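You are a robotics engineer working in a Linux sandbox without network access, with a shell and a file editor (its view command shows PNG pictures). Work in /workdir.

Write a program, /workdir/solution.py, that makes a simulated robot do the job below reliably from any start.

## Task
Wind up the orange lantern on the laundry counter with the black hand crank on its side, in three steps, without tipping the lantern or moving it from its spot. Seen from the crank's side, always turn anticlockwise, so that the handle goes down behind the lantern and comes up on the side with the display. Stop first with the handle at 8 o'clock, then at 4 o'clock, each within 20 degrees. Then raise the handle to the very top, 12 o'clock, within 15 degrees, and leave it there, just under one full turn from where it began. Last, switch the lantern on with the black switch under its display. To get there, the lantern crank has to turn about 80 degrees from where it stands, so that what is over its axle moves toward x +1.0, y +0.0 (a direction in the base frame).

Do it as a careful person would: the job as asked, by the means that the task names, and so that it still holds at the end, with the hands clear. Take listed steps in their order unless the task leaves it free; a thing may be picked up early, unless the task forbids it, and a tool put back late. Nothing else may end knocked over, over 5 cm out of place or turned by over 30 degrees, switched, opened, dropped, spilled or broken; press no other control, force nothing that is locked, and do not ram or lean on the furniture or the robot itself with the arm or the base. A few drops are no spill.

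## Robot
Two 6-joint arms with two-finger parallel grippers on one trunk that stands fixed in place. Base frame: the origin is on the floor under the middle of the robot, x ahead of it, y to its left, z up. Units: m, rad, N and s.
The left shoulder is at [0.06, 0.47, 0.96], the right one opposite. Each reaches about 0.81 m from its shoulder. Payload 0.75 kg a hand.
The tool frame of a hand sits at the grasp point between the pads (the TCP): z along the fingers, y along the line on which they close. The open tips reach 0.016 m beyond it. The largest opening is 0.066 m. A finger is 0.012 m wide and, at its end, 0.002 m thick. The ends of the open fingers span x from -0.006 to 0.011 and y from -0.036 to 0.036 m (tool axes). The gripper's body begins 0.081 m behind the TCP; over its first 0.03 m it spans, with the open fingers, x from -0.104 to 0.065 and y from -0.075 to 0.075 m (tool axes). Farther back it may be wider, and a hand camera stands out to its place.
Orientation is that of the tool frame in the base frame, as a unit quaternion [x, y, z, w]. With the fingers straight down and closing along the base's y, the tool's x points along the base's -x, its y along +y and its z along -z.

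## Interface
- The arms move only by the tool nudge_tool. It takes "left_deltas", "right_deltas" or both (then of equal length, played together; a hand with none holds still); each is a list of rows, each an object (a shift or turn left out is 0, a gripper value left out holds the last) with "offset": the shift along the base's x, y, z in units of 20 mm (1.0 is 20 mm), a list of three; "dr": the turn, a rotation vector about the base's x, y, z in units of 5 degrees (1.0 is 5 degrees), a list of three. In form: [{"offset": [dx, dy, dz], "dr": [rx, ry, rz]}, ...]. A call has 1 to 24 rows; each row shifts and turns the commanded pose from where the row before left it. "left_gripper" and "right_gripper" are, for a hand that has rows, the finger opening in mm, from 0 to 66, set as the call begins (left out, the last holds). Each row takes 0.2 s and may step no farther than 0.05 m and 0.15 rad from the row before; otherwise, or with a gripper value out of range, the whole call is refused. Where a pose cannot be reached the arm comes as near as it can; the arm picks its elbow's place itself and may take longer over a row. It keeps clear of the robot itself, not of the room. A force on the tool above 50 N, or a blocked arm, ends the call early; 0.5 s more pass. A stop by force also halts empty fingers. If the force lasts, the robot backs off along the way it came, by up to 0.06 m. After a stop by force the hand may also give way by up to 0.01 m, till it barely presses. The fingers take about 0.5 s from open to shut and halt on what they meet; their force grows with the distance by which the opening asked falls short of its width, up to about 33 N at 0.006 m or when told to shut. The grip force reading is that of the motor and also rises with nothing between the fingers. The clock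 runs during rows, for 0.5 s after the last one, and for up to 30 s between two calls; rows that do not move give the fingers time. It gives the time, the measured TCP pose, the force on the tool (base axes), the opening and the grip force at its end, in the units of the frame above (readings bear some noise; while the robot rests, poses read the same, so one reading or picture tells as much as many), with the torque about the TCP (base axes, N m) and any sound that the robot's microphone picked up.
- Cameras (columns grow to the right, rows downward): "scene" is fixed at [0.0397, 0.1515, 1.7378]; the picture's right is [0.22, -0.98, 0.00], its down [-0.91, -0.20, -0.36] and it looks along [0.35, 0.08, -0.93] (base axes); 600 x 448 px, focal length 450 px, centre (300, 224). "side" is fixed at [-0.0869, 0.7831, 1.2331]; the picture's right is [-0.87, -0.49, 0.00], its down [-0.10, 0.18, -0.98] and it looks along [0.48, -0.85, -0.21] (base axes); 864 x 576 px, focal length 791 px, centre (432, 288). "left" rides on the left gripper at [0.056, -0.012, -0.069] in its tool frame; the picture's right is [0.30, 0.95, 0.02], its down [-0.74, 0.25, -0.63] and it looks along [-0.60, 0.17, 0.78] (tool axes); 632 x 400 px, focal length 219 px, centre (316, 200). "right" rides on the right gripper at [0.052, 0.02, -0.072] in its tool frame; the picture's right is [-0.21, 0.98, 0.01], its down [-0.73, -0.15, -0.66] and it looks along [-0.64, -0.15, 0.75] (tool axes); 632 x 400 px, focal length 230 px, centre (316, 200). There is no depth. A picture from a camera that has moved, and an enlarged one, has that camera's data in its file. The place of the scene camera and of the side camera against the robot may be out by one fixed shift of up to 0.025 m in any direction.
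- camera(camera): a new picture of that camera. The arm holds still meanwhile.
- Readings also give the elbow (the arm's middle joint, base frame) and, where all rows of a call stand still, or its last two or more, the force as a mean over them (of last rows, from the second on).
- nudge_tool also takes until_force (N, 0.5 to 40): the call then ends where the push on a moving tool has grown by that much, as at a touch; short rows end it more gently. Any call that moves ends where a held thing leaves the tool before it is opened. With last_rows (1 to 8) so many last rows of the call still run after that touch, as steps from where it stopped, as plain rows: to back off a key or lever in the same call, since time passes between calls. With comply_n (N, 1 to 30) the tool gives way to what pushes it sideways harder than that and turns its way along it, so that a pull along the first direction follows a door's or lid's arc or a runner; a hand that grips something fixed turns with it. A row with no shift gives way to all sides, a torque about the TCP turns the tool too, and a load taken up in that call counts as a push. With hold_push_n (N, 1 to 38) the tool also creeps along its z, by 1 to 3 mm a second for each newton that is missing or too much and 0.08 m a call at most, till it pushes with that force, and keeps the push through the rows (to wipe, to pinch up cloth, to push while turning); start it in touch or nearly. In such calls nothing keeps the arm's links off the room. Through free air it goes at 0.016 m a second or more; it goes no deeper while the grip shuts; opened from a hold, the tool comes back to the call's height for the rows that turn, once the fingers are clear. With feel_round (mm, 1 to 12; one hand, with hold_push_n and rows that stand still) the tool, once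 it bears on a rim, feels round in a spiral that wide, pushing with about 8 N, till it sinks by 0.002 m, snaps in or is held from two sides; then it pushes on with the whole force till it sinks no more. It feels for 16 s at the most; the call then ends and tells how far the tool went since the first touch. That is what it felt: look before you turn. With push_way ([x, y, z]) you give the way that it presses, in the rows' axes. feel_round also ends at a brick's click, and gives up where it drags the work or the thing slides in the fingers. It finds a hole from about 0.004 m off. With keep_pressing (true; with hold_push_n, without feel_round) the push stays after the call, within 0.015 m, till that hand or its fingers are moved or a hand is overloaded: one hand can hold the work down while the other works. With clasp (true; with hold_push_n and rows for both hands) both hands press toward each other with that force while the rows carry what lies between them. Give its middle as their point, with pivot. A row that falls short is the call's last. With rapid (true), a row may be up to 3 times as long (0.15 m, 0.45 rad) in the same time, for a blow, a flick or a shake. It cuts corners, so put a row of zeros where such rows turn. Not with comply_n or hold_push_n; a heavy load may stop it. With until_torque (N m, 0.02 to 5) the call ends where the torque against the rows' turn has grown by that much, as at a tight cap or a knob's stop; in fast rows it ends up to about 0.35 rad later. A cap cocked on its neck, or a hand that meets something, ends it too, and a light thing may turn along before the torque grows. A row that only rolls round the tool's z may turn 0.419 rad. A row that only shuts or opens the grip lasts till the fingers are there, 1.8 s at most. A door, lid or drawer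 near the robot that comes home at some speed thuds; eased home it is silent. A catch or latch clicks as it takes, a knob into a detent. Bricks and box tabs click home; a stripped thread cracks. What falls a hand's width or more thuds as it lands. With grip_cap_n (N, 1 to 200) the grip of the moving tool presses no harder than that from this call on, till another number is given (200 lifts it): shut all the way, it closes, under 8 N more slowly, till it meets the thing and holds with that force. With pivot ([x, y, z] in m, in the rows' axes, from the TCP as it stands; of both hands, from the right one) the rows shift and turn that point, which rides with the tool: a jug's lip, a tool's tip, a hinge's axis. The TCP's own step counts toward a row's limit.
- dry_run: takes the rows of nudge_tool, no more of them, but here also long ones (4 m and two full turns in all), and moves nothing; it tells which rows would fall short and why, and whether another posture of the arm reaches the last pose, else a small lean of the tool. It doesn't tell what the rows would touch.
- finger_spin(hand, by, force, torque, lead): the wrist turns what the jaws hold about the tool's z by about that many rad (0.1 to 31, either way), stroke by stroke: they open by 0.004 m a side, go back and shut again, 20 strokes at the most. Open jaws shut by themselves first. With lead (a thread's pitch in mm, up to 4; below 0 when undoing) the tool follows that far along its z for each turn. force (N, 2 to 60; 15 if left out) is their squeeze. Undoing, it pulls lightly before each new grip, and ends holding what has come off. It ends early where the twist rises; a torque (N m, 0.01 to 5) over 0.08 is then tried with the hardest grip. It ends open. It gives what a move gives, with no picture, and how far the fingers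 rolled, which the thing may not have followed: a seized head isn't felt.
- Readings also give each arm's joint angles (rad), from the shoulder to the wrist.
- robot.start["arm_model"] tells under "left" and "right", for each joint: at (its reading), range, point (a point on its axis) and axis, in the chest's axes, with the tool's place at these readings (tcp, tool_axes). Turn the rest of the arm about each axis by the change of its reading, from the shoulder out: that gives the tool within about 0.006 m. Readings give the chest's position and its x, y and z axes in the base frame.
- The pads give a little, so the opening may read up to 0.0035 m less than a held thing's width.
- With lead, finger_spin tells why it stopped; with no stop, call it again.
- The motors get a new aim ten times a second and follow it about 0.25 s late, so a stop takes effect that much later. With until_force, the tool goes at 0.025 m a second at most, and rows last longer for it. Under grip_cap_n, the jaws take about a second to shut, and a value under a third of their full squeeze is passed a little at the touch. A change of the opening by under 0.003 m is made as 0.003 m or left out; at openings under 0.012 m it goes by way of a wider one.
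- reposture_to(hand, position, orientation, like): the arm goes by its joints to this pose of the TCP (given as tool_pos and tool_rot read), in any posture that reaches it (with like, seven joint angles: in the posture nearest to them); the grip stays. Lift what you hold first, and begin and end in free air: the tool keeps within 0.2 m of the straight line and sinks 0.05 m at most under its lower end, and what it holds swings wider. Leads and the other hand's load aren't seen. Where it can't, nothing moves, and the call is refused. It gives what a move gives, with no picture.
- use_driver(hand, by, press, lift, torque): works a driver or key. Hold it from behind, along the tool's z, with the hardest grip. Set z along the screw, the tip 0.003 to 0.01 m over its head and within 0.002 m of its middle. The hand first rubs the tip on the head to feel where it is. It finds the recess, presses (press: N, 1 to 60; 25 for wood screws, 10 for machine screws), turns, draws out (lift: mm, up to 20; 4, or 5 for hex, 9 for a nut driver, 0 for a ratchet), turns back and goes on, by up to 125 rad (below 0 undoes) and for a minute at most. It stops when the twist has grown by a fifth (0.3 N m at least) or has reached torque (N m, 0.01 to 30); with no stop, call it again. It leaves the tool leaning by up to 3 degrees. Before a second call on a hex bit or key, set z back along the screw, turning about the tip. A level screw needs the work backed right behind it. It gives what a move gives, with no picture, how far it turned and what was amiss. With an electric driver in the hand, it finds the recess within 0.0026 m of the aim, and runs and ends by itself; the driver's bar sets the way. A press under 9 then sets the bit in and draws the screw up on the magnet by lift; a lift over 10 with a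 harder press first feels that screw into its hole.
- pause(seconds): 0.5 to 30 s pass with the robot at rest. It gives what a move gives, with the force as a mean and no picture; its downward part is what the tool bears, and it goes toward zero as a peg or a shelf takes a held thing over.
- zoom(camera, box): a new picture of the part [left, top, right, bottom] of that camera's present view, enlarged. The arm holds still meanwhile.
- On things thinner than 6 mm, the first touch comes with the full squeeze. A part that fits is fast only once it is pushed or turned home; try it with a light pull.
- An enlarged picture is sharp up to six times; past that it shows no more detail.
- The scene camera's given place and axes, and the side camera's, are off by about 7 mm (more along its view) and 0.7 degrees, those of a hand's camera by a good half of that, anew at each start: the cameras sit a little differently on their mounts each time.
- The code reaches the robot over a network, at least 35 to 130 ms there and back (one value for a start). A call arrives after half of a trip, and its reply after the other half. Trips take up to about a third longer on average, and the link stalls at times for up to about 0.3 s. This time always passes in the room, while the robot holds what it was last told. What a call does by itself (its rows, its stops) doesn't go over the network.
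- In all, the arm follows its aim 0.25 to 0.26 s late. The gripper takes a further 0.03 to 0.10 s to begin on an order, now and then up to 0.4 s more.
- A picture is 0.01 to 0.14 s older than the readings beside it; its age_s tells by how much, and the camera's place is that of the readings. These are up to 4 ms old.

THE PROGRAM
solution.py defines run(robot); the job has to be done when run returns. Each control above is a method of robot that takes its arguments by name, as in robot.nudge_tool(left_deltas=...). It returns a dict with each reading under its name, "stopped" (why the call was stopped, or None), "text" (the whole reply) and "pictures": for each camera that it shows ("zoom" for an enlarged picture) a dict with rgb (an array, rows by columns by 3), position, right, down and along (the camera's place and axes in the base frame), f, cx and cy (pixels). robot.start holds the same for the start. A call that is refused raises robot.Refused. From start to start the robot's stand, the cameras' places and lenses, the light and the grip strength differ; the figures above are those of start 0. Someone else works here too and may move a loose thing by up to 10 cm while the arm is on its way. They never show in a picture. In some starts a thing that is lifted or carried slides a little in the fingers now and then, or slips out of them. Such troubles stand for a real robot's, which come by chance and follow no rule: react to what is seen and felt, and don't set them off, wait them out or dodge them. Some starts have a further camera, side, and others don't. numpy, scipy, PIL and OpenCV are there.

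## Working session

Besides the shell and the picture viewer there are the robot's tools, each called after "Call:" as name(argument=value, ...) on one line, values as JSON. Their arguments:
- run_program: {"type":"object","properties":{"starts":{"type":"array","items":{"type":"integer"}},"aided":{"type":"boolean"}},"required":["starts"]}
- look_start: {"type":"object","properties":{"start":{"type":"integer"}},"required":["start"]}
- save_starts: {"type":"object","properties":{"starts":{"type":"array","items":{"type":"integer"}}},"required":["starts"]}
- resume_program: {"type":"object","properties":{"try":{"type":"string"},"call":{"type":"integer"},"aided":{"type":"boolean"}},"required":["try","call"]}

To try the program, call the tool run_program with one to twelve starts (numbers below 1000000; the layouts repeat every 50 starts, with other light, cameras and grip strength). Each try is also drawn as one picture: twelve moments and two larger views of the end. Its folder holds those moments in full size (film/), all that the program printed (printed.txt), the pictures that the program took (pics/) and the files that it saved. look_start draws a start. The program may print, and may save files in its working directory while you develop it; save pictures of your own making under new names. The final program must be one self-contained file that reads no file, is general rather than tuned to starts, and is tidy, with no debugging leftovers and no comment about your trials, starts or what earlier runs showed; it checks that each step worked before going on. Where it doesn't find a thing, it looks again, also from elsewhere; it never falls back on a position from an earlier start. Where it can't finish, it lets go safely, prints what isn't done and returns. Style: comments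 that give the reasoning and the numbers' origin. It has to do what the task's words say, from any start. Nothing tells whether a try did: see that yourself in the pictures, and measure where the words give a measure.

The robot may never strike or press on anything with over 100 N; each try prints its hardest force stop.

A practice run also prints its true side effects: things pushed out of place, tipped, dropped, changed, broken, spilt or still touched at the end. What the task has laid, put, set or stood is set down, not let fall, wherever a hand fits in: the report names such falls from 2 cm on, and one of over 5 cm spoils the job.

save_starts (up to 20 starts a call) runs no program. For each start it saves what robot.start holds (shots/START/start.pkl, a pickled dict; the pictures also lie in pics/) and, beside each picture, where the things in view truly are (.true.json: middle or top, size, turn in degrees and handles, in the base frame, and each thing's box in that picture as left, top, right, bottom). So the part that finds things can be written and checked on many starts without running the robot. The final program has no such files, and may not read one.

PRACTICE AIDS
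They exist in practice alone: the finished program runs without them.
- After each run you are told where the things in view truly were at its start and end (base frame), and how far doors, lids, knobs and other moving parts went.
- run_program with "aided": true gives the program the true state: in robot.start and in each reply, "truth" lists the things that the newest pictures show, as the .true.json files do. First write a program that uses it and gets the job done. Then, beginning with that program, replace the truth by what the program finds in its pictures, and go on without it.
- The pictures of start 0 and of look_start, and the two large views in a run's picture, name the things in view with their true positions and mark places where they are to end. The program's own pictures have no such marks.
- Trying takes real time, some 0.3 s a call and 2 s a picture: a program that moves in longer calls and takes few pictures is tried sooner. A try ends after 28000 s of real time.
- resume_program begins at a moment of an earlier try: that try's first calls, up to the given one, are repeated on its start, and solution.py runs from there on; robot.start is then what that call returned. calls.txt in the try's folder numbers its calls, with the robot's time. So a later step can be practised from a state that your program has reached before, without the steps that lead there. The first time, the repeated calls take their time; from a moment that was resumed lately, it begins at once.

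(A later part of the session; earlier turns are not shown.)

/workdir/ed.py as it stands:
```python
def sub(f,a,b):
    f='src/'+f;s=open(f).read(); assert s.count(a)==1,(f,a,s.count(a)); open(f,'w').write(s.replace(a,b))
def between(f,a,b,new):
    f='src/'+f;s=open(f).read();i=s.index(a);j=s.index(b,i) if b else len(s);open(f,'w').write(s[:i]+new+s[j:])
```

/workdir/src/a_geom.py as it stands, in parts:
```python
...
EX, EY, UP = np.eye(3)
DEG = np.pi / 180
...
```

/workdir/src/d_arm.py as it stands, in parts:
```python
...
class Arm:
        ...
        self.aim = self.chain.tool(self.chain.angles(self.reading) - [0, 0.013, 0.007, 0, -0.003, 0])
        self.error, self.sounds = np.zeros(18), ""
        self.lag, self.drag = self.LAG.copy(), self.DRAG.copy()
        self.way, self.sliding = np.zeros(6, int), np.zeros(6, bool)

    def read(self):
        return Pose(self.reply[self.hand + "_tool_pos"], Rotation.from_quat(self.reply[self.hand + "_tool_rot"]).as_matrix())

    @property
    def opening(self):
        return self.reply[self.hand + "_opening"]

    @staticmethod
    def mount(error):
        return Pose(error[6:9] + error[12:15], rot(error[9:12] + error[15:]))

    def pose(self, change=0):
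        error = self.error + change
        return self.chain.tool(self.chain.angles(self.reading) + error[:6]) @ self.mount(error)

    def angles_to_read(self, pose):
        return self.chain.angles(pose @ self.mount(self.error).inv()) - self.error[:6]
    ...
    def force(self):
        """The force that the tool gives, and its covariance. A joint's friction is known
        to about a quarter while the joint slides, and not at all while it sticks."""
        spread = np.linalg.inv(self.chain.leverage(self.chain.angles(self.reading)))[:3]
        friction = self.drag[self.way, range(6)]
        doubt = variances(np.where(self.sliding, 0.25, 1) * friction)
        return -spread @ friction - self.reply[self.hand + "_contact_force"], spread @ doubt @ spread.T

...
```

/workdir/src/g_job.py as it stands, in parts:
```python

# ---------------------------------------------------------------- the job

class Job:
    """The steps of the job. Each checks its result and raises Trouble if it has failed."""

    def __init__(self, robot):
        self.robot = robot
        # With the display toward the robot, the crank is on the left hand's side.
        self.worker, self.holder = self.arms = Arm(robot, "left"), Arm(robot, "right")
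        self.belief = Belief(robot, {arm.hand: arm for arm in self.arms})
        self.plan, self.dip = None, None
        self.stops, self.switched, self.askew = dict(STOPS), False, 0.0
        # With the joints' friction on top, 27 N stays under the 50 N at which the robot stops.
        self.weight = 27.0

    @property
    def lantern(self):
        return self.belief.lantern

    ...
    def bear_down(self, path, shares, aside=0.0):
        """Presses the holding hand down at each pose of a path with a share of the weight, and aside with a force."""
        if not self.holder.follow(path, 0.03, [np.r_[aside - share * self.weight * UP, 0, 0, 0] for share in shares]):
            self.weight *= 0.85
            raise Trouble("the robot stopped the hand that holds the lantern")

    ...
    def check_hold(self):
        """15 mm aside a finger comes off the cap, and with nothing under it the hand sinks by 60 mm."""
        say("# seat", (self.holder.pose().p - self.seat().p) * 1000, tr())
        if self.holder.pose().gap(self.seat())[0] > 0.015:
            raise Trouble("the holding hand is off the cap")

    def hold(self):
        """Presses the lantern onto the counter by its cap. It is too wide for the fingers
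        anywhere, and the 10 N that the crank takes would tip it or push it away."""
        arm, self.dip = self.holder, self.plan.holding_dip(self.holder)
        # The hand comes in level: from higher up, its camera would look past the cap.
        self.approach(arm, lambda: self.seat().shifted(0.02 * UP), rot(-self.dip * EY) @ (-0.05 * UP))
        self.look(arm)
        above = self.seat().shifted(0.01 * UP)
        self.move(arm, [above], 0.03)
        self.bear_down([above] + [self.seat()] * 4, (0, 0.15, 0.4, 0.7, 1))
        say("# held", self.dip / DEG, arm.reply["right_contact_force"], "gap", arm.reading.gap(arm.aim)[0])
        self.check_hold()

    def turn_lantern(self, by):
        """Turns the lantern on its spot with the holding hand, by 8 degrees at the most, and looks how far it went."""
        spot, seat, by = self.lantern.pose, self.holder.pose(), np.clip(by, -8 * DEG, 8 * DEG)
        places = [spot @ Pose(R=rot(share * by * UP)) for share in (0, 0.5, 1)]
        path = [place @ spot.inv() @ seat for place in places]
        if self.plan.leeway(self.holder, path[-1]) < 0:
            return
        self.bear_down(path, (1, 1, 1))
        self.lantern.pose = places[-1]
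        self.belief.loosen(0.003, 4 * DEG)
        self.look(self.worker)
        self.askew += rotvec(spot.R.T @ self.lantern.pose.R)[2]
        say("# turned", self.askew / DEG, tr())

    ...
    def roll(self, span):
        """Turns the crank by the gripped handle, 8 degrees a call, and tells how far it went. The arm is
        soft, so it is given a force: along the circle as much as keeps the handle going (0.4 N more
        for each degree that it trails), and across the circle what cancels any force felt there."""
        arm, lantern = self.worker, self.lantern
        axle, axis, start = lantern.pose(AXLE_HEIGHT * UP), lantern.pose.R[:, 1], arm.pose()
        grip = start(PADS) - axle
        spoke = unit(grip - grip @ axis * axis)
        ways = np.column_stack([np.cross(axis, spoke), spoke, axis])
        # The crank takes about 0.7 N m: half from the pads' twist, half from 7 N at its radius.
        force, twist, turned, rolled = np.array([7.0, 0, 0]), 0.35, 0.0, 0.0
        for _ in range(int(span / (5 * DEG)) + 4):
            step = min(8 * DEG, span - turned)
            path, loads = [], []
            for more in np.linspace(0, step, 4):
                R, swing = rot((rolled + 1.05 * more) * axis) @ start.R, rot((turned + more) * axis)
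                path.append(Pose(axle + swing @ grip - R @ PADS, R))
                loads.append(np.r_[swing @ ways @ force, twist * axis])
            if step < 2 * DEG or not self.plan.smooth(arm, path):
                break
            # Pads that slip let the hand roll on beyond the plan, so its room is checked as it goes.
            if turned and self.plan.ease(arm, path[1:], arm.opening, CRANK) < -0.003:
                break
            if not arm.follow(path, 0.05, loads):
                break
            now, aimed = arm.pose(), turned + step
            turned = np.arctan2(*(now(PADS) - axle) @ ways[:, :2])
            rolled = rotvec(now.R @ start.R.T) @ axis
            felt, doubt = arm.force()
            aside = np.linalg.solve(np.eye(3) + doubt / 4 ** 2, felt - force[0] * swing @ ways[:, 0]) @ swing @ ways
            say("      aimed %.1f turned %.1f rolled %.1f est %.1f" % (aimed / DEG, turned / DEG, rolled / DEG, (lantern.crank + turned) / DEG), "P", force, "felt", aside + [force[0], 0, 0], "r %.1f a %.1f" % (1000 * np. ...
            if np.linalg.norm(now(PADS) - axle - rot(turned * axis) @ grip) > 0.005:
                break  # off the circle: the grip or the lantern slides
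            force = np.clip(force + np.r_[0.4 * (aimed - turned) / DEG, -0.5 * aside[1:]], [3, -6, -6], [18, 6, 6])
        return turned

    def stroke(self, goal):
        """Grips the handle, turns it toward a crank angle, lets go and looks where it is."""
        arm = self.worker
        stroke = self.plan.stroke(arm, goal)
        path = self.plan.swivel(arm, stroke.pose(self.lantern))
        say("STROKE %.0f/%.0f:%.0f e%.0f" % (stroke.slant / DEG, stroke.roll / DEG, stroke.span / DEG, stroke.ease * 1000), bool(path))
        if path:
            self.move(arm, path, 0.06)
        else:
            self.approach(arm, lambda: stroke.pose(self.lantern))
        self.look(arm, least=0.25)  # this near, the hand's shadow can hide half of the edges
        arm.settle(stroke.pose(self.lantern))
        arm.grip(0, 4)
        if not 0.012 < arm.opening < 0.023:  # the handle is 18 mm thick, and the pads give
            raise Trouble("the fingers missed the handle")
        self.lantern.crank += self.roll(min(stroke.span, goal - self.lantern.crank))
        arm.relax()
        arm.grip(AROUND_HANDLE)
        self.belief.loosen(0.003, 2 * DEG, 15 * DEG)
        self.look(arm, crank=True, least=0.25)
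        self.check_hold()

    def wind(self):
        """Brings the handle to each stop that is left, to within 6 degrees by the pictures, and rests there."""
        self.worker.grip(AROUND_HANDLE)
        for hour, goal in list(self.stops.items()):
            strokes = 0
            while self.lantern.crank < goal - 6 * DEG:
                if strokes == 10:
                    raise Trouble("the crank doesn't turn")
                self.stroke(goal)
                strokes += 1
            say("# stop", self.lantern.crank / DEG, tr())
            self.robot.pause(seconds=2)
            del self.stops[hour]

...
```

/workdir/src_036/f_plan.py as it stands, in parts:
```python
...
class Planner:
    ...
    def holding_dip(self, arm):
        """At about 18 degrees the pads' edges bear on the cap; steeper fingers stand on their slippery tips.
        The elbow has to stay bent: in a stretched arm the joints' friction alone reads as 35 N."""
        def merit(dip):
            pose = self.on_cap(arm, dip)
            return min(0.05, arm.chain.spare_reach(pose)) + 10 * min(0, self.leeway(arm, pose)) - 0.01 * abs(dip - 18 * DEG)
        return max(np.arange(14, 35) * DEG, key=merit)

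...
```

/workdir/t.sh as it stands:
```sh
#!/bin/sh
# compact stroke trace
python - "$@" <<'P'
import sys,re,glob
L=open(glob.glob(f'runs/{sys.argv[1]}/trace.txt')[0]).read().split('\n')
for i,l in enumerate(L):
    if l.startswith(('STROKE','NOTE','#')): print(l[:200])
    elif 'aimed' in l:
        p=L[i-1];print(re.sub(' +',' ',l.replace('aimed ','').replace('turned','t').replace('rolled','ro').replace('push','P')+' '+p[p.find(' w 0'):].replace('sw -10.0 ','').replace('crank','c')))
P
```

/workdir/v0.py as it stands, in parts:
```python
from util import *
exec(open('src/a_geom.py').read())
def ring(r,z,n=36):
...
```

```bash
cd /workdir && ./t.sh 038_start63 | grep -v sweep | cut -c1-130 | head -90
```

```text
# held 24.0 [4.8, 3.4, 35.4] gap 0.0626309026930763
# seat [ 0.7 -0.1  2. ] || crank 40.0 sw -10.0 d[0 0] yaw +0 tilt 0
# turned 5.81285698039196 || crank 40.0 sw -10.0 d[-2 -1] yaw +6 tilt 0
# turned 12.25703114275976 || crank 40.0 sw -10.0 d[-3 -2] yaw +12 tilt 0
# turned 19.60378458862497 || crank 40.0 sw -10.0 d[-3 -3] yaw +19 tilt 0
STROKE 58/102:19 e12 False
 8.0 t 7.4 ro 8.7 est 46.7 P [7. 0. 0.] felt [10.8 2.3 -1.7] r 44.9 a 75.2 w 0.0148 || c 47.0 d[-3 -3] yaw +19 tilt 0
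 15.4 t 15.0 ro 17.3 est 54.4 P [ 7.3 -1.2 0.9] felt [ 9.9 0.9 -1.6] r 44.9 a 75.2 w 0.0148 || c 54.8 d[-3 -3] yaw +19 tilt 0
 19.5 t 18.6 ro 22.3 est 58.0 P [ 7.4 -1.6 1.7] felt [ 8.8 -0.8 0.2] r 44.9 a 75.1 w 0.0148 || c 58.3 d[-3 -3] yaw +19 tilt 0
# seat [0.7 1.9 3.8] || crank 58.4 sw -10.0 d[-3 -3] yaw +19 tilt 0
STROKE 54/98:16 e10 True
 8.0 t 6.2 ro 8.7 est 63.8 P [7. 0. 0.] felt [ 9.1 1. -1.5] r 45.1 a 75.6 w 0.0148 || c 63.9 d[-3 -3] yaw +19 tilt 0
 14.2 t 11.9 ro 17.2 est 69.5 P [ 7.7 -0.5 0.8] felt [10.3 0.1 -0.7] r 45.6 a 75.2 w 0.0146 || c 69.3 d[-3 -3] yaw +19 tilt 0
 15.5 t 12.5 ro 21.5 est 70.1 P [ 8.6 -0.6 1.1] felt [10.2 -0.8 0.9] r 45.8 a 75.4 w 0.0144 || c 69.5 d[-3 -3] yaw +19 tilt 0
# seat [0.8 2.4 3.8] || crank 69.5 sw -10.0 d[-3 -3] yaw +19 tilt 0
STROKE 54/94:10 e7 True
 8.0 t 1.2 ro 8.1 est 69.4 P [7. 0. 0.] felt [ 7. -0.8 -4. ] r 45.9 a 76.1 w 0.0146 || c 69.6 d[-3 -3] yaw +19 tilt 0
 9.2 t 2.1 ro 16.3 est 70.2 P [9.7 0.4 2. ] felt [10.2 -0.8 0.8] r 46.8 a 76.0 w 0.0143 || c 69.7 d[-3 -3] yaw +19 tilt 0
# seat [0.4 2.5 3.8] || crank 69.7 sw -10.0 d[-3 -3] yaw +19 tilt 0
STROKE 54/94:10 e6 True
 8.0 t 1.3 ro 8.3 est 70.4 P [7. 0. 0.] felt [ 7.8 2.1 -2.5] r 46.1 a 75.9 w 0.0146 || c 70.0 d[-3 -3] yaw +19 tilt 0
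 9.3 t 2.1 ro 16.8 est 71.2 P [ 9.7 -1. 1.2] felt [11.3 -0. -1.4] r 46.3 a 75.7 w 0.0144 || c 70.8 d[-3 -3] yaw +19 tilt 0
# seat [0.  3.  3.8] || crank 70.8 sw -10.0 d[-3 -3] yaw +19 tilt 0
STROKE 50/94:10 e5 True
 8.0 t 0.8 ro 8.4 est 72.1 P [7. 0. 0.] felt [ 7.4 0.1 -0.1] r 46.6 a 75.3 w 0.0146 || c 70.9 d[-3 -3] yaw +19 tilt 0
 8.8 t 3.9 ro 16.8 est 75.2 P [ 9.9 -0.1 0. ] felt [14.7 -3.1 -1.1] r 46.5 a 75.1 w 0.0146 || c 73.1 d[-3 -3] yaw +19 tilt 0
# seat [0.6 2.9 3.8] || crank 73.2 sw -10.0 d[-3 -3] yaw +19 tilt 0
STROKE 62/94:15 e1 True
 8.0 t 0.3 ro 8.0 est 74.5 P [7. 0. 0.] felt [ 7.8 -2.5 1.2] r 45.2 a 76.5 w 0.0144 || c 73.3 d[-3 -3] yaw +19 tilt 0
 8.3 t 1.6 ro 16.1 est 75.9 P [10.1 1.3 -0.6] felt [11.6 -1.9 0.3] r 45.0 a 76.8 w 0.0144 || c 74.2 d[-3 -3] yaw +19 tilt 0
# seat [0.2 2.9 3.7] || crank 74.2 sw -10.0 d[-3 -3] yaw +19 tilt 0
STROKE 58/94:15 e0 True
 8.0 t 0.7 ro 8.2 est 75.8 P [7. 0. 0.] felt [ 8.7 0.4 -0.3] r 45.8 a 75.7 w 0.0144 || c 74.1 d[-3 -3] yaw +19 tilt 0
 8.7 t 2.2 ro 16.3 est 77.3 P [ 9.9 -0.2 0.2] felt [11. -1.7 0.6] r 45.2 a 75.6 w 0.0146 || c 75.8 d[-3 -3] yaw +19 tilt 0
# seat [-0.1  3.5  3.7] || crank 75.8 sw -10.0 d[-3 -3] yaw +19 tilt 0
STROKE 50/94:11 e1 True
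 8.0 t 0.5 ro 8.3 est 77.2 P [7. 0. 0.] felt [ 8.3 0.7 -1.2] r 45.9 a 75.1 w 0.0148 || c 75.9 d[-3 -3] yaw +19 tilt 0
 8.5 t 0.8 ro 16.6 est 77.5 P [10. -0.3 0.6] felt [11.4 -1. 1.1] r 45.7 a 75.2 w 0.0148 || c 76.0 d[-3 -3] yaw +19 tilt 0
# seat [0.3 3.2 3.7] || crank 76.0 sw -10.0 d[-3 -3] yaw +19 tilt 0
STROKE 50/94:11 e1 True
 8.0 t 0.6 ro 8.4 est 77.5 P [7. 0. 0.] felt [ 8.4 -2. -1.9] r 45.9 a 75.5 w 0.0148 || c 76.1 d[-3 -3] yaw +19 tilt 0
 8.6 t 1.0 ro 16.8 est 77.9 P [10. 1. 0.9] felt [11.1 0.8 0.8] r 45.8 a 75.8 w 0.0148 || c 76.3 d[-3 -3] yaw +19 tilt 0
# seat [0.4 2.9 3.7] || crank 76.3 sw -10.0 d[-3 -3] yaw +19 tilt 0
STROKE 50/94:11 e0 True
 8.0 t 0.9 ro 8.6 est 78.2 P [7. 0. 0.] felt [ 7.9 -0.9 -1.2] r 45.6 a 74.8 w 0.015 || c 76.4 d[-3 -3] yaw +19 tilt 0
 8.9 t 1.2 ro 16.8 est 78.5 P [9.8 0.5 0.6] felt [10.1 -1.1 1.7] r 45.8 a 75.1 w 0.0148 || c 76.5 d[-3 -3] yaw +20 tilt 0
# seat [0.7 2.9 3.7] || crank 76.5 sw -10.0 d[-3 -3] yaw +20 tilt 0
# TROUBLE the crank doesn't turn
# held 24.0 [-2.6, -0.6, 29.5] gap 0.06270637117422859
# seat [1.4 0.5 1.8] || crank 76.5 sw -10.0 d[-3 -3] yaw +19 tilt 0
STROKE 50/66:11 e2 False
 8.0 t 4.0 ro 8.8 est 80.5 P [7. 0. 0.] felt [11.4 -3.9 -0.5] r 45.5 a 75.5 w 0.0148 || c 79.4 d[-3 -3] yaw +19 tilt 0
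 10.8 t 10.8 ro 16.0 est 87.3 P [8.6 1.9 0.2] felt [13.8 -4.5 0.3] r 45.5 a 75.6 w 0.0148 || c 86.2 d[-3 -3] yaw +19 tilt 0
# seat [1.9 0.3 1.8] || crank 86.3 sw -10.0 d[-3 -3] yaw +19 tilt 0
STROKE 50/66:11 e2 True
 8.0 t 1.4 ro 8.6 est 87.8 P [7. 0. 0.] felt [11.1 -4.4 1.3] r 45.6 a 76.0 w 0.0148 || c 86.7 d[-3 -3] yaw +19 tilt 0
 9.4 t 9.7 ro 17.2 est 96.1 P [ 9.7 2.2 -0.7] felt [14.2 -4.3 1.5] r 45.4 a 75.8 w 0.0148 || c 95.1 d[-3 -3] yaw +19 tilt 0
# seat [1.9 0.4 1.8] || crank 95.4 sw -10.0 d[-3 -3] yaw +19 tilt 0
STROKE 54/66:12 e5 True
 8.0 t 4.0 ro 8.3 est 100.2 P [7. 0. 0.] felt [10.4 -3.6 2.1] r 44.7 a 76.0 w 0.015 || c 98.9 d[-3 -3] yaw +19 tilt 0
 12.0 t 12.7 ro 17.3 est 108.8 P [ 8.6 1.8 -1.1] felt [12.2 -3.4 0. ] r 44.9 a 75.6 w 0.015 || c 107.4 d[-3 -3] yaw +19 tilt 0
# seat [1.9 0.1 1.8] || crank 107.5 sw -10.0 d[-3 -3] yaw +19 tilt 0
STROKE 54/62:12 e4 True
 8.0 t 4.8 ro 8.5 est 112.9 P [7. 0. 0.] felt [10.2 -4.1 2.7] r 45.1 a 74.6 w 0.0148 || c 111.7 d[-3 -3] yaw +19 tilt 0
 11.9 t 10.8 ro 16.1 est 119.0 P [ 8.3 2.1 -1.4] felt [13.4 -2.3 0.3] r 45.3 a 74.5 w 0.0148 || c 117.5 d[-4 -3] yaw +19 tilt 0
# seat [ 2.1 -0.2  1.8] || crank 117.6 sw -10.0 d[-4 -2] yaw +19 tilt 0
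# stop 118.41556657723562 || crank 117.6 sw -10.0 d[-4 -2] yaw +19 tilt 0
STROKE 50/66:17 e2 True
 8.0 t 6.4 ro 8.8 est 124.7 P [7. 0. 0.] felt [11.4 -2.7 2.9] r 45.3 a 76.5 w 0.0152 || c 124.6 d[-4 -2] yaw +19 tilt 0
 14.4 t 14.2 ro 17.6 est 132.6 P [ 7.7 1.3 -1.4] felt [12.2 -0.3 0.1] r 45.4 a 76.4 w 0.015 || c 132.3 d[-4 -2] yaw +19 tilt 0
 17.4 t 17.9 ro 21.4 est 136.3 P [ 7.7 1.5 -1.5] felt [12.7 -0.5 -0.2] r 45.4 a 76.4 w 0.015 || c 135.7 d[-4 -2] yaw +19 tilt 0
# seat [ 2.3 -0.3  1.8] || crank 135.8 sw -10.0 d[-4 -2] yaw +19 tilt 0
STROKE 54/62:21 e2 True
 8.0 t 7.9 ro 8.6 est 144.3 P [7. 0. 0.] felt [11.8 -1.8 2.2] r 44.7 a 75.7 w 0.015 || c 143.9 d[-4 -2] yaw +19 tilt 0
 15.9 t 16.1 ro 17.5 est 152.5 P [ 7. 0.9 -1.1] felt [10.8 0.1 0.4] r 44.9 a 75.6 w 0.015 || c 151.9 d[-4 -2] yaw +19 tilt 0
 20.7 t 20.6 ro 22.7 est 157.0 P [ 7. 0.8 -1.3] felt [10.6 0.1 0.4] r 45.1 a 75.5 w 0.015 || c 156.4 d[-4 -2] yaw +19 tilt 0
# seat [ 2.  -0.1  1.8] || crank 156.7 sw -10.0 d[-4 -2] yaw +19 tilt 0
STROKE 54/58:28 e1 True
 8.0 t 7.4 ro 9.0 est 164.2 P [7. 0. 0.] felt [9.1 0.2 1.7] r 44.8 a 76.3 w 0.015 || c 164.0 d[-4 -2] yaw +19 tilt 0
 15.4 t 15.1 ro 17.8 est 171.8 P [ 7.2 -0.1 -0.8] felt [8.6 0.4 0.8] r 45.1 a 76.5 w 0.015 || c 171.4 d[-4 -2] yaw +19 tilt 0
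 23.1 t 22.9 ro 26.6 est 179.7 P [ 7.4 -0.3 -1.2] felt [10.1 1.9 0.3] r 45.3 a 76.5 w 0.0148 || c 179.0 d[-4 -2] yaw +19 tilt 0
 27.7 t 27.9 ro 31.7 est 184.6 P [ 7.4 -1.2 -1.4] felt [10.1 3.8 0.6] r 45.4 a 76.5 w 0.0148 || c 184.0 d[-4 -2] yaw +19 tilt 0
# seat [ 2.3 -0.8  1.8] || crank 184.3 sw -10.0 d[-4 -2] yaw +19 tilt 0
STROKE 50/54:28 e2 True
 8.0 t 6.5 ro 8.6 est 189.7 P [7. 0. 0.] felt [8.1 2.8 1.4] r 45.5 a 76.1 w 0.0152 || c 190.1 d[-4 -2] yaw +19 tilt 0
 14.5 t 13.6 ro 17.5 est 196.8 P [ 7.6 -1.4 -0.7] felt [6.8 1.4 0.2] r 45.6 a 76.2 w 0.015 || c 197.5 d[-4 -2] yaw +19 tilt 0
 21.6 t 20.6 ro 26.2 est 203.8 P [ 8. -2.1 -0.8] felt [10.6 -0.4 0.6] r 45.7 a 76.2 w 0.015 || c 204.5 d[-4 -2] yaw +19 tilt 0
 28.4 t 28.1 ro 34.4 est 211.3 P [ 8.4 -1.9 -1.1] felt [10.6 -0.2 0.9] r 45.6 a 76.6 w 0.015 || c 211.8 d[-4 -2] yaw +19 tilt 0
# seat [ 2.3 -0.9  1.8] || crank 212.1 sw -10.0 d[-4 -2] yaw +19 tilt 0
STROKE 58/54:28 e8 True
```

```bash
cd /workdir && ./t.sh 038_start9 | grep -v -E 'sweep' | sed 's/ tilt 0//; s/ w 0.01[0-9]*//; s/sw -10.0//' | cut -c1-120 | head -120
```

```text
# held 22.0 [1.1, -1.5, 30.1] gap 0.0735475155017069
# seat [0.6 0.4 1.1] || crank 40.0  d[0 0] yaw +0
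STROKE 38/118:40 e9 False
 8.0 t 5.9 ro 8.9 est 46.3 P [7. 0. 0.] felt [ 9.9 0.7 -1.6] r 44.4 a 75.6 || c 45.2 d[0 0] yaw +0
 13.9 t 12.1 ro 17.9 est 52.5 P [ 7.8 -0.4 0.8] felt [10.7 1.2 -2.9] r 44.2 a 75.6 || c 51.6 d[0 0] yaw +0
 20.1 t 20.2 ro 26.9 est 60.6 P [ 8.5 -1. 2.2] felt [ 9.8 -0.7 -1.5] r 44.4 a 75.5 || c 59.7 d[0 0] yaw +0
 28.2 t 29.1 ro 35.9 est 69.5 P [ 8.5 -0.6 3. ] felt [10.4 0.9 -1.4] r 44.4 a 75.5 || c 68.6 d[0 0] yaw +0
 37.1 t 33.4 ro 45.1 est 73.8 P [ 8.1 -1.1 3.7] felt [11.8 -0.3 -0.2] r 44.9 a 75.6 || c 72.8 d[0 0] yaw +0
 40.2 t 34.6 ro 53.0 est 75.0 P [ 9.6 -0.9 3.8] felt [12.9 -0.7 1. ] r 45.5 a 76.1 || c 73.0 d[0 0] yaw +0
 40.2 t 43.7 ro 60.0 est 84.1 P [11.9 -0.6 3.3] felt [14. -3.9 3.4] r 46.6 a 76.1 || c 81.2 d[0 0] yaw +0
# seat [1.2 0.3 1.1] || crank 81.7  d[0 0] yaw +0
STROKE 30/102:38 e2 True
 8.0 t 1.1 ro 8.7 est 83.2 P [7. 0. 0.] felt [10.4 0.3 -1.7] r 44.6 a 74.7 || c 82.3 d[0 0] yaw +0
 9.1 t 8.8 ro 18.0 est 90.9 P [ 9.7 -0.2 0.8] felt [10.8 -0.5 -2.5] r 44.5 a 74.9 || c 90.2 d[0 0] yaw +0
 16.8 t 17.1 ro 27.4 est 99.2 P [9.9 0.1 2.1] felt [11.1 1.2 -0.5] r 44.4 a 75.0 || c 98.5 d[0 0] yaw +0
 25.1 t 25.6 ro 36.8 est 107.7 P [ 9.8 -0.5 2.3] felt [10.6 1.9 0.4] r 44.5 a 74.9 || c 106.9 d[0 0] yaw +0
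 33.6 t 33.6 ro 46.4 est 115.7 P [ 9.6 -1.5 2.2] felt [ 9.5 0.2 -0.1] r 44.0 a 75.2 || c 115.0 d[0 0] yaw +0
# seat [1.2 0.8 1.1] || crank 115.1  d[0 0] yaw +0
# stop 115.1346847688603 || crank 115.1  d[0 0] yaw +0
STROKE 42/46:42 e1 False
 8.0 t 5.5 ro 8.8 est 120.7 P [7. 0. 0.] felt [ 9.3 1.7 -1. ] r 46.4 a 76.2 || c 119.5 d[0 0] yaw +0
 13.5 t 13.5 ro 18.1 est 128.7 P [ 8. -0.9 0.5] felt [ 8.5 1.9 -0.3] r 46.5 a 76.0 || c 127.4 d[0 0] yaw +0
 21.5 t 22.4 ro 27.2 est 137.6 P [ 8. -1.8 0.6] felt [ 8.3 -1.5 1.1] r 46.5 a 76.1 || c 136.0 d[0 0] yaw +0
 30.4 t 26.5 ro 36.3 est 141.7 P [ 7.7 -1.1 0.1] felt [ 9.5 -1.9 1.5] r 46.2 a 77.5 || c 136.7 d[-2 1] yaw +1
 34.5 t 30.9 ro 45.4 est 146.2 P [ 9.2 -0.1 -0.7] felt [11.3 0.6 -0.2] r 46.7 a 77.4 || c 140.2 d[-2 1] yaw +1
 38.9 t 38.7 ro 54.7 est 154.0 P [10.6 -0.4 -0.6] felt [ 9.9 -1.1 -0.4] r 47.1 a 77.5 || c 147.0 d[-2 1] yaw +1
# seat [ 2.4 -0.7  1.1] || crank 147.1  d[-2  1] yaw +1
STROKE 42/34:46 e0 True
 8.0 t 3.2 ro 9.0 est 150.5 P [7. 0. 0.] felt [ 9.9 -0.1 0.9] r 45.6 a 77.7 || c 147.7 d[-3 2] yaw +2
 11.2 t 8.8 ro 18.4 est 156.1 P [ 8.9 0.1 -0.5] felt [9.6 0.2 0.9] r 46.2 a 77.7 || c 153.1 d[-3 2] yaw +2
 16.8 t 14.5 ro 27.7 est 161.7 P [ 9.9 -0. -0.9] felt [11.2 -0.2 0. ] r 46.8 a 77.8 || c 156.5 d[-4 2] yaw +2
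 22.5 t 22.4 ro 37.1 est 169.6 P [10.8 0.1 -0.9] felt [ 9.4 -0.3 0.2] r 47.5 a 77.4 || c 163.6 d[-4 2] yaw +2
 30.4 t 31.7 ro 46.6 est 179.0 P [10.8 0.2 -1. ] felt [ 8.8 -1.4 -2.2] r 48.2 a 77.2 || c 172.1 d[-4 2] yaw +3
 39.7 t 40.1 ro 56.2 est 187.4 P [10.3 0.9 0.1] felt [8. 0.4 0.1] r 49.2 a 76.9 || c 178.2 d[-5 2] yaw +4
# seat [ 5.4 -1.3  1.1] || crank 178.2  d[-5  2] yaw +4
STROKE 42/30:61 e0 True
 8.0 t 5.0 ro 9.2 est 183.4 P [7. 0. 0.] felt [7.7 0.3 1.5] r 47.6 a 78.4 || c 178.5 d[-7 3] yaw +5
 13.0 t 12.5 ro 18.6 est 190.9 P [ 8.2 -0.1 -0.8] felt [ 7.5 0.4 -0. ] r 48.7 a 77.5 || c 184.6 d[-8 3] yaw +6
 20.5 t 20.6 ro 27.8 est 199.0 P [ 8.4 -0.3 -0.7] felt [ 5.2 -0.7 -0.7] r 49.6 a 77.0 || c 192.9 d[-8 3] yaw +6
 28.6 t 29.3 ro 37.1 est 207.8 P [ 8.3 0. -0.4] felt [ 4.6 -1.1 -1.7] r 50.2 a 77.0 || c 201.9 d[-8 3] yaw +6
 37.3 t 37.6 ro 46.1 est 216.1 P [8.1 0.6 0.5] felt [ 5.7 -6. -2.5] r 51.0 a 76.5 || c 210.7 d[-8 3] yaw +6
 45.6 t 45.1 ro 55.1 est 223.6 P [7.9 3.6 1.7] felt [ 5.6 -2.7 0.3] r 51.8 a 76.3 || c 219.3 d[-8 3] yaw +6
# seat [ 7.7 -2.   1.1] || crank 219.5  d[-8  3] yaw +6
STROKE 38/18:20 e10 True
 8.0 t 6.2 ro 8.9 est 225.5 P [7. 0. 0.] felt [ 8.1 -2.4 -0.3] r 44.6 a 77.3 || c 225.5 d[-8 3] yaw +6
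 14.2 t 13.8 ro 18.0 est 233.1 P [7.7 1.2 0.1] felt [ 7.8 -0.9 0.2] r 44.9 a 77.2 || c 233.1 d[-8 3] yaw +6
 20.4 t 20.6 ro 25.5 est 239.9 P [7.9 1.7 0. ] felt [ 7.7 -1.3 0.1] r 44.7 a 77.5 || c 240.2 d[-8 3] yaw +6
# seat [ 7.8 -2.   1.1] || crank 240.2  d[-8  3] yaw +6
# stop 240.21952627460686 || crank 240.2  d[-8  3] yaw +6
STROKE 38/22:39 e7 True
 8.0 t 5.6 ro 9.0 est 245.9 P [7. 0. 0.] felt [ 8.7 -1.3 0. ] r 45.6 a 77.5 || c 245.0 d[-8 3] yaw +6
 13.6 t 12.9 ro 17.9 est 253.2 P [ 8. 0.6 -0. ] felt [ 8.9 -1.8 -1.6] r 45.5 a 77.5 || c 252.3 d[-8 3] yaw +6
 20.9 t 19.6 ro 26.6 est 259.8 P [8.2 1.5 0.8] felt [ 9.9 -1.1 -2. ] r 45.5 a 77.4 || c 258.7 d[-8 3] yaw +6
 27.6 t 27.6 ro 34.9 est 267.9 P [8.8 2.1 1.8] felt [10.3 -0.6 -0.6] r 45.6 a 77.5 || c 266.8 d[-8 3] yaw +6
 35.6 t 35.2 ro 43.5 est 275.5 P [8.8 2.4 2.1] felt [11.3 -1.4 -1.2] r 45.4 a 77.6 || c 274.5 d[-8 3] yaw +6
 38.6 t 38.7 ro 47.1 est 279.0 P [8.9 3.1 2.7] felt [12.5 -0. -0. ] r 45.6 a 77.7 || c 277.7 d[-8 3] yaw +6
# seat [ 8.1 -2.8  1.1] || crank 277.8  d[-8  3] yaw +6
STROKE 42/22:39 e6 True
 8.0 t 7.0 ro 8.6 est 285.5 P [7. 0. 0.] felt [9.6 0.7 0.8] r 45.9 a 76.9 || c 285.1 d[-8 3] yaw +6
 15.0 t 14.0 ro 16.9 est 292.5 P [ 7.4 -0.4 -0.4] felt [ 8.3 -0.9 -0.5] r 45.6 a 76.9 || c 292.3 d[-8 3] yaw +6
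 22.0 t 17.2 ro 25.5 est 295.6 P [ 7.8 0.1 -0.1] felt [12.5 0. -0.7] r 45.8 a 76.7 || c 294.3 d[-8 3] yaw +6
 25.2 t 25.5 ro 33.9 est 304.0 P [9.7 0.1 0.2] felt [12.3 -0.2 -3.5] r 45.4 a 76.2 || c 301.6 d[-8 3] yaw +6
 33.5 t 32.5 ro 42.1 est 310.9 P [9.6 0.2 2. ] felt [12.7 -0.6 -1.4] r 45.4 a 76.1 || c 308.9 d[-8 3] yaw +6
 38.6 t 36.1 ro 48.5 est 314.5 P [10. 0.5 2.7] felt [12.8 -0.6 -0.7] r 45.5 a 76.0 || c 310.9 d[-7 3] yaw +6
 38.6 t 37.0 ro 51.1 est 315.5 P [11. 0.8 3. ] felt [14.6 0.4 -0.5] r 45.1 a 76.4 || c 310.9 d[-7 3] yaw +6
# seat [ 7.6 -2.5  1.1] || crank 310.9  d[-7  3] yaw +6
STROKE 46/34:44 e2 True
 8.0 t 0.1 ro 9.3 est 312.0 P [7. 0. 0.] felt [ 7.6 -2. -0.7] r 43.8 a 74.8 || c 310.9 d[-7 2] yaw +6
 8.1 t 6.6 ro 17.5 est 318.4 P [10.1 1. 0.3] felt [13.2 4.3 -0.4] r 43.5 a 74.9 || c 317.4 d[-7 2] yaw +6
 14.6 t 14.6 ro 25.5 est 326.4 P [10.8 -1.2 0.5] felt [12.9 3.1 0.6] r 43.7 a 74.8 || c 325.0 d[-7 2] yaw +6
 22.6 t 20.4 ro 33.5 est 332.2 P [10.8 -2.7 0.3] felt [11.6 0.8 0.4] r 42.0 a 75.2 || c 328.9 d[-6 2] yaw +5
 28.4 t 26.0 ro 41.5 est 337.8 P [11.6 -3.1 0.1] felt [12.5 2. -0.8] r 40.7 a 74.8 || c 332.3 d[-5 1] yaw +4
 34.0 t 33.9 ro 49.2 est 345.7 P [12.6 -4.1 0.5] felt [11.5 -0.4 1.7] r 41.2 a 74.4 || c 339.7 d[-5 1] yaw +4
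 41.9 t 42.4 ro 57.0 est 354.3 P [12.7 -3.9 -0.4] felt [11.4 -1.2 0.7] r 41.8 a 74.4 || c 347.2 d[-4 1] yaw +4
# seat [ 5.  -1.1  1.1] || crank 347.3  d[-4  1] yaw +4
STROKE 42/30:8 e11 True
 7.7 t 3.3 ro 8.8 est 351.2 P [7. 0. 0.] felt [ 8.9 -1.6 -0.7] r 42.6 a 75.0 || c 347.1 d[-3 0] yaw +3
 7.7 t 6.0 ro 14.0 est 353.9 P [8.8 0.8 0.4] felt [ 9.6 -2.3 -0.5] r 41.7 a 74.9 || c 347.2 d[-2 -1] yaw +2
# seat [2.3 0.7 1.1] || crank 347.2  d[-2 -1] yaw +2
STROKE 42/34:9 e11 True
 8.0 t 3.6 ro 8.9 est 351.0 P [7. 0. 0.] felt [ 9.6 -3.5 -1.3] r 41.8 a 74.2 || c 347.2 d[ 0 -2] yaw +2
 8.6 t 3.9 ro 14.9 est 351.3 P [8.8 1.7 0.7] felt [11.4 -2.1 -0.6] r 41.1 a 74.4 || c 347.2 d[ 0 -2] yaw +1
 8.6 t 4.4 ro 20.2 est 351.9 P [10.7 2.8 0.9] felt [12.5 0.4 -1.1] r 40.3 a 74.2 || c 347.3 d[ 0 -2] yaw +1
 8.6 t 6.6 ro 24.8 est 354.1 P [12.3 2.6 1.5] felt [14. 0.8 0.2] r 39.8 a 74.2 || c 348.3 d[ 1 -2] yaw +1
# seat [-0.2  1.8  1.1] || crank 348.3  d[ 1 -2] yaw +1
STROKE 42/34:7 e10 True
 7.5 t 3.4 ro 8.7 est 351.9 P [7. 0. 0.] felt [ 9.4 -2.2 -2.9] r 42.3 a 74.4 || c 348.3 d[ 2 -3] yaw +0
 7.5 t 3.8 ro 13.4 est 352.3 P [8.6 1.1 1.5] felt [10.4 -1.1 0.8] r 41.6 a 74.4 || c 348.4 d[ 2 -3] yaw +0
 7.5 t 3.9 ro 17.9 est 352.5 P [10.1 1.7 1.1] felt [12.6 -1.6 0.1] r 40.9 a 74.5 || c 348.7 d[ 2 -3] yaw +0
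 7.5 t 4.3 ro 22.2 est 352.8 P [11.5 2.5 1. ] felt [13.8 0.4 1.9] r 40.4 a 74.6 || c 348.7 d[ 2 -3] yaw +0
 7.5 t 5.2 ro 25.6 est 353.7 P [12.8 2.3 0. ] felt [14.4 0.1 -1.9] r 39.9 a 74.5 || c 349.1 d[ 3 -3] yaw +0
# seat [-2.   3.   1.1] || crank 349.2  d[ 3 -3] yaw +0
STROKE 42/38:7 e11 True
 6.6 t 3.2 ro 7.6 est 352.6 P [7. 0. 0.] felt [ 9. -1.7 -3.4] r 43.0 a 75.4 || c 349.1 d[ 4 -4] yaw -1
 6.6 t 3.4 ro 11.6 est 352.8 P [8.4 0.8 1.7] felt [ 9.1 -2.5 0.6] r 42.4 a 75.5 || c 349.1 d[ 4 -4] yaw -1
 6.6 t 4.2 ro 15.4 est 353.6 P [9.6 2.1 1.4] felt [10.5 -2.1 0.8] r 42.0 a 75.4 || c 349.7 d[ 4 -4] yaw -1
 6.6 t 4.2 ro 18.2 est 353.6 P [10.6 3.1 1. ] felt [11.9 1.2 0.2] r 41.7 a 75.6 || c 349.8 d[ 4 -4] yaw -1
 6.6 t 4.4 ro 21.0 est 353.8 P [11.5 2.5 0.9] felt [13.3 -0.8 -0.7] r 41.4 a 75.6 || c 349.8 d[ 4 -4] yaw -1
# seat [-3.2  3.9  1.1] || crank 349.9  d[ 4 -4] yaw -1
# stop 350.00470965416906 || crank 349.9  d[ 4 -4] yaw -1
# press left [  0.  15. -15.]
NOTE None {'heard': 'click'}
# pressed 3 [-54.8   0.3  52.5] || crank 349.9 sw 10.0 d[ 4 -4] yaw -1
```

```bash
cd /workdir && cat > k9.py <<'E'
import glob,re,numpy as np
R=[]
for f in sorted(glob.glob('runs/03[0-8]_*/trace.txt')+glob.glob('runs/02[89]_*/trace.txt')):
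    L=open(f).read().split('\n');prev=None;k=0
    for i,l in enumerate(L):
        if l.startswith('STROKE'): prev=None;k=0
        if 'aimed' in l:
            c=float(re.search(r'crank ([\d.]+)',L[i-1])[1]);a,t,ro=map(float,re.search(r'aimed ([\d.-]+) turned ([\d.-]+) rolled ([\d.-]+)',l).groups())
            P=float(re.search(r'P \[ *([\d.-]+)',l)[1]);F=float(re.search(r'felt \[ *([\d.-]+)',l)[1])
            if prev and a-prev[1]>5: R.append((c,(c-prev[0])/(a-prev[1]),P,F,ro-t,f.split('/')[1]))
            prev=(c,t)
A=np.array([r[:5] for r in R])
for lo in range(40,360,10):
    m=(A[:,0]>=lo)&(A[:,0]<lo+10)
    if m.any(): print(lo,m.sum(),'ratio %.2f  P %.1f F %.1f'%tuple(A[m,1:4].mean(0)),[r[5][9:]+':%.0f'%r[0] for r in R if lo<=r[0]<lo+10 and r[1]<0.55][:9])
E
python k9.py
```

```text
40 8 ratio 0.54  P 9.5 F 11.8 ['3:43', '9:41', '9:44', '9:42']
50 41 ratio 1.02  P 7.5 F 8.1 ['9:51', '9:52']
60 43 ratio 1.10  P 7.1 F 7.2 ['63:70']
70 48 ratio 0.94  P 7.4 F 8.2 ['63:71', '63:73', '63:74', '63:76', '63:76', '63:76', '63:76', '9:73', '9:73']
80 36 ratio 1.07  P 6.6 F 7.9 ['3:86', '9:80']
90 48 ratio 0.98  P 6.8 F 8.0 ['7:90', '9:93', '9:98', '9:98', '9:98', '7:92', '7:96']
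100 43 ratio 1.04  P 6.7 F 8.1 ['9:101', '9:105', '9:106', '9:101']
110 47 ratio 1.01  P 6.3 F 8.2 ['1:118', '3:113', '9:110', '9:113']
120 19 ratio 1.00  P 5.9 F 8.5 ['3:123', '9:124', '9:121']
130 34 ratio 1.06  P 7.5 F 8.5 ['9:137']
140 45 ratio 1.10  P 6.8 F 7.6 ['9:140']
150 45 ratio 1.06  P 6.4 F 6.9 ['9:156']
160 31 ratio 1.06  P 6.7 F 6.5 ['3:165']
170 43 ratio 1.06  P 6.6 F 6.3 []
180 37 ratio 1.02  P 6.6 F 6.1 ['9:182', '9:185']
190 40 ratio 1.02  P 6.5 F 5.6 ['9:199']
200 33 ratio 1.02  P 6.6 F 5.5 ['7:204']
210 45 ratio 1.07  P 6.7 F 5.5 ['3:214']
220 45 ratio 1.09  P 6.4 F 5.4 []
230 52 ratio 1.08  P 6.2 F 5.2 []
240 9 ratio 1.09  P 6.6 F 6.0 []
250 41 ratio 1.07  P 7.0 F 6.6 []
260 47 ratio 1.09  P 6.8 F 6.9 []
270 46 ratio 1.05  P 6.5 F 6.7 ['9:274']
280 37 ratio 1.07  P 6.3 F 6.6 []
290 49 ratio 1.03  P 6.5 F 6.9 ['9:299', '9:294']
300 41 ratio 0.99  P 6.9 F 7.0 ['3:303', '9:300']
310 47 ratio 0.99  P 6.8 F 6.6 ['1:320', '9:311']
320 42 ratio 0.96  P 7.2 F 7.0 ['9:329', '9:320', '9:325', '9:329']
330 54 ratio 0.98  P 7.0 F 6.5 ['63:338', '63:340', '9:332']
340 48 ratio 0.99  P 7.0 F 6.1 ['3:348']
350 37 ratio 1.04  P 6.3 F 5.1 []
```

```bash
cd /workdir && cat > e1.py <<'E'
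from ed import *
g='g_job.py'
sub(g,'''        self.weight = 27.0
''','''        self.weight, self.effort = 27.0, CRANK_FORCE
''')
sub(g,'''# ---------------------------------------------------------------- the job

''','''# ---------------------------------------------------------------- the job

# The crank takes about 0.7 N m: half comes from the pads' twist (N m), half from a force at its radius (N).
CRANK_TWIST, CRANK_FORCE = 0.35, 7.0


''')
between(g,"        # The crank takes about 0.7 N m: half from","        for _ in range(int(span",'''        force, turned, rolled = self.effort * EX, 0.0, 0.0
''')
sub(g,"twist * axis","CRANK_TWIST * axis")
sub(g,'''[3, -6, -6], [18, 6, 6])
        return turned''','''[3, -6, -6], [18, 6, 6])
        self.effort = force[0]
        return turned''')
sub(g,'''        self.lantern.crank += self.roll(min(stroke.span, goal - self.lantern.crank))
''','''        began, span = self.lantern.crank, min(stroke.span, goal - self.lantern.crank)
        self.lantern.crank += self.roll(span)
''')
sub(g,'''least=0.25)
        self.check_hold()
''','''least=0.25)
        self.check_hold()
        if self.effort > 9.5:  # about what the hold bears without slipping
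            self.hold_harder()
        # Where the crank has stuck, the next stroke begins with the force at which this one ended.
        if self.lantern.crank - began > span / 2:
            self.effort = (self.effort + CRANK_FORCE) / 2
''')
sub(g,'''    def turn_lantern(''','''    def hold_harder(self):
        """Presses by up to a third harder, in steps that keep the reading well under the robot's limit."""
        seat = self.holder.pose()
        while self.weight < 35 and np.linalg.norm(self.holder.felt) < 38:
            self.weight += 3
            self.bear_down([seat] * 2, (1, 1))

    def turn_lantern(''')
sub(g,'''        # With the joints' friction on top, 27 N stays under the 50 N at which the robot stops.
        self.weight, self.effort = 27.0, CRANK_FORCE
''','''        self.weight, self.effort = HOLDING_FORCE, CRANK_FORCE
''')
sub(g,'''CRANK_FORCE = 0.35, 7.0
''','''CRANK_FORCE = 0.35, 7.0
# With the joints' friction on top, this stays under the 50 N at which the robot stops.
HOLDING_FORCE = 27.0
''')
sub(g,'''        arm, self.dip = self.holder, self.plan.holding_dip(self.holder)
''','''        arm = self.holder
        self.dip, self.weight = self.plan.holding_dip(arm), min(self.weight, HOLDING_FORCE)
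''')
sub(g,"to within 6 degrees","to within 5 degrees")
sub(g,"goal - 6 * DEG","goal - 5 * DEG")
sub('a_geom.py',"12: 356","12: 357")
sub('d_arm.py','''    @staticmethod
    def mount''','''    @property
    def felt(self):
        return np.array(self.reply[self.hand + "_contact_force"])

    @staticmethod
    def mount''')
sub('d_arm.py','''- self.reply[self.hand + "_contact_force"], spread''','''- self.felt, spread''')
E
python e1.py && ./mk.sh
```

```text
(no output)
```

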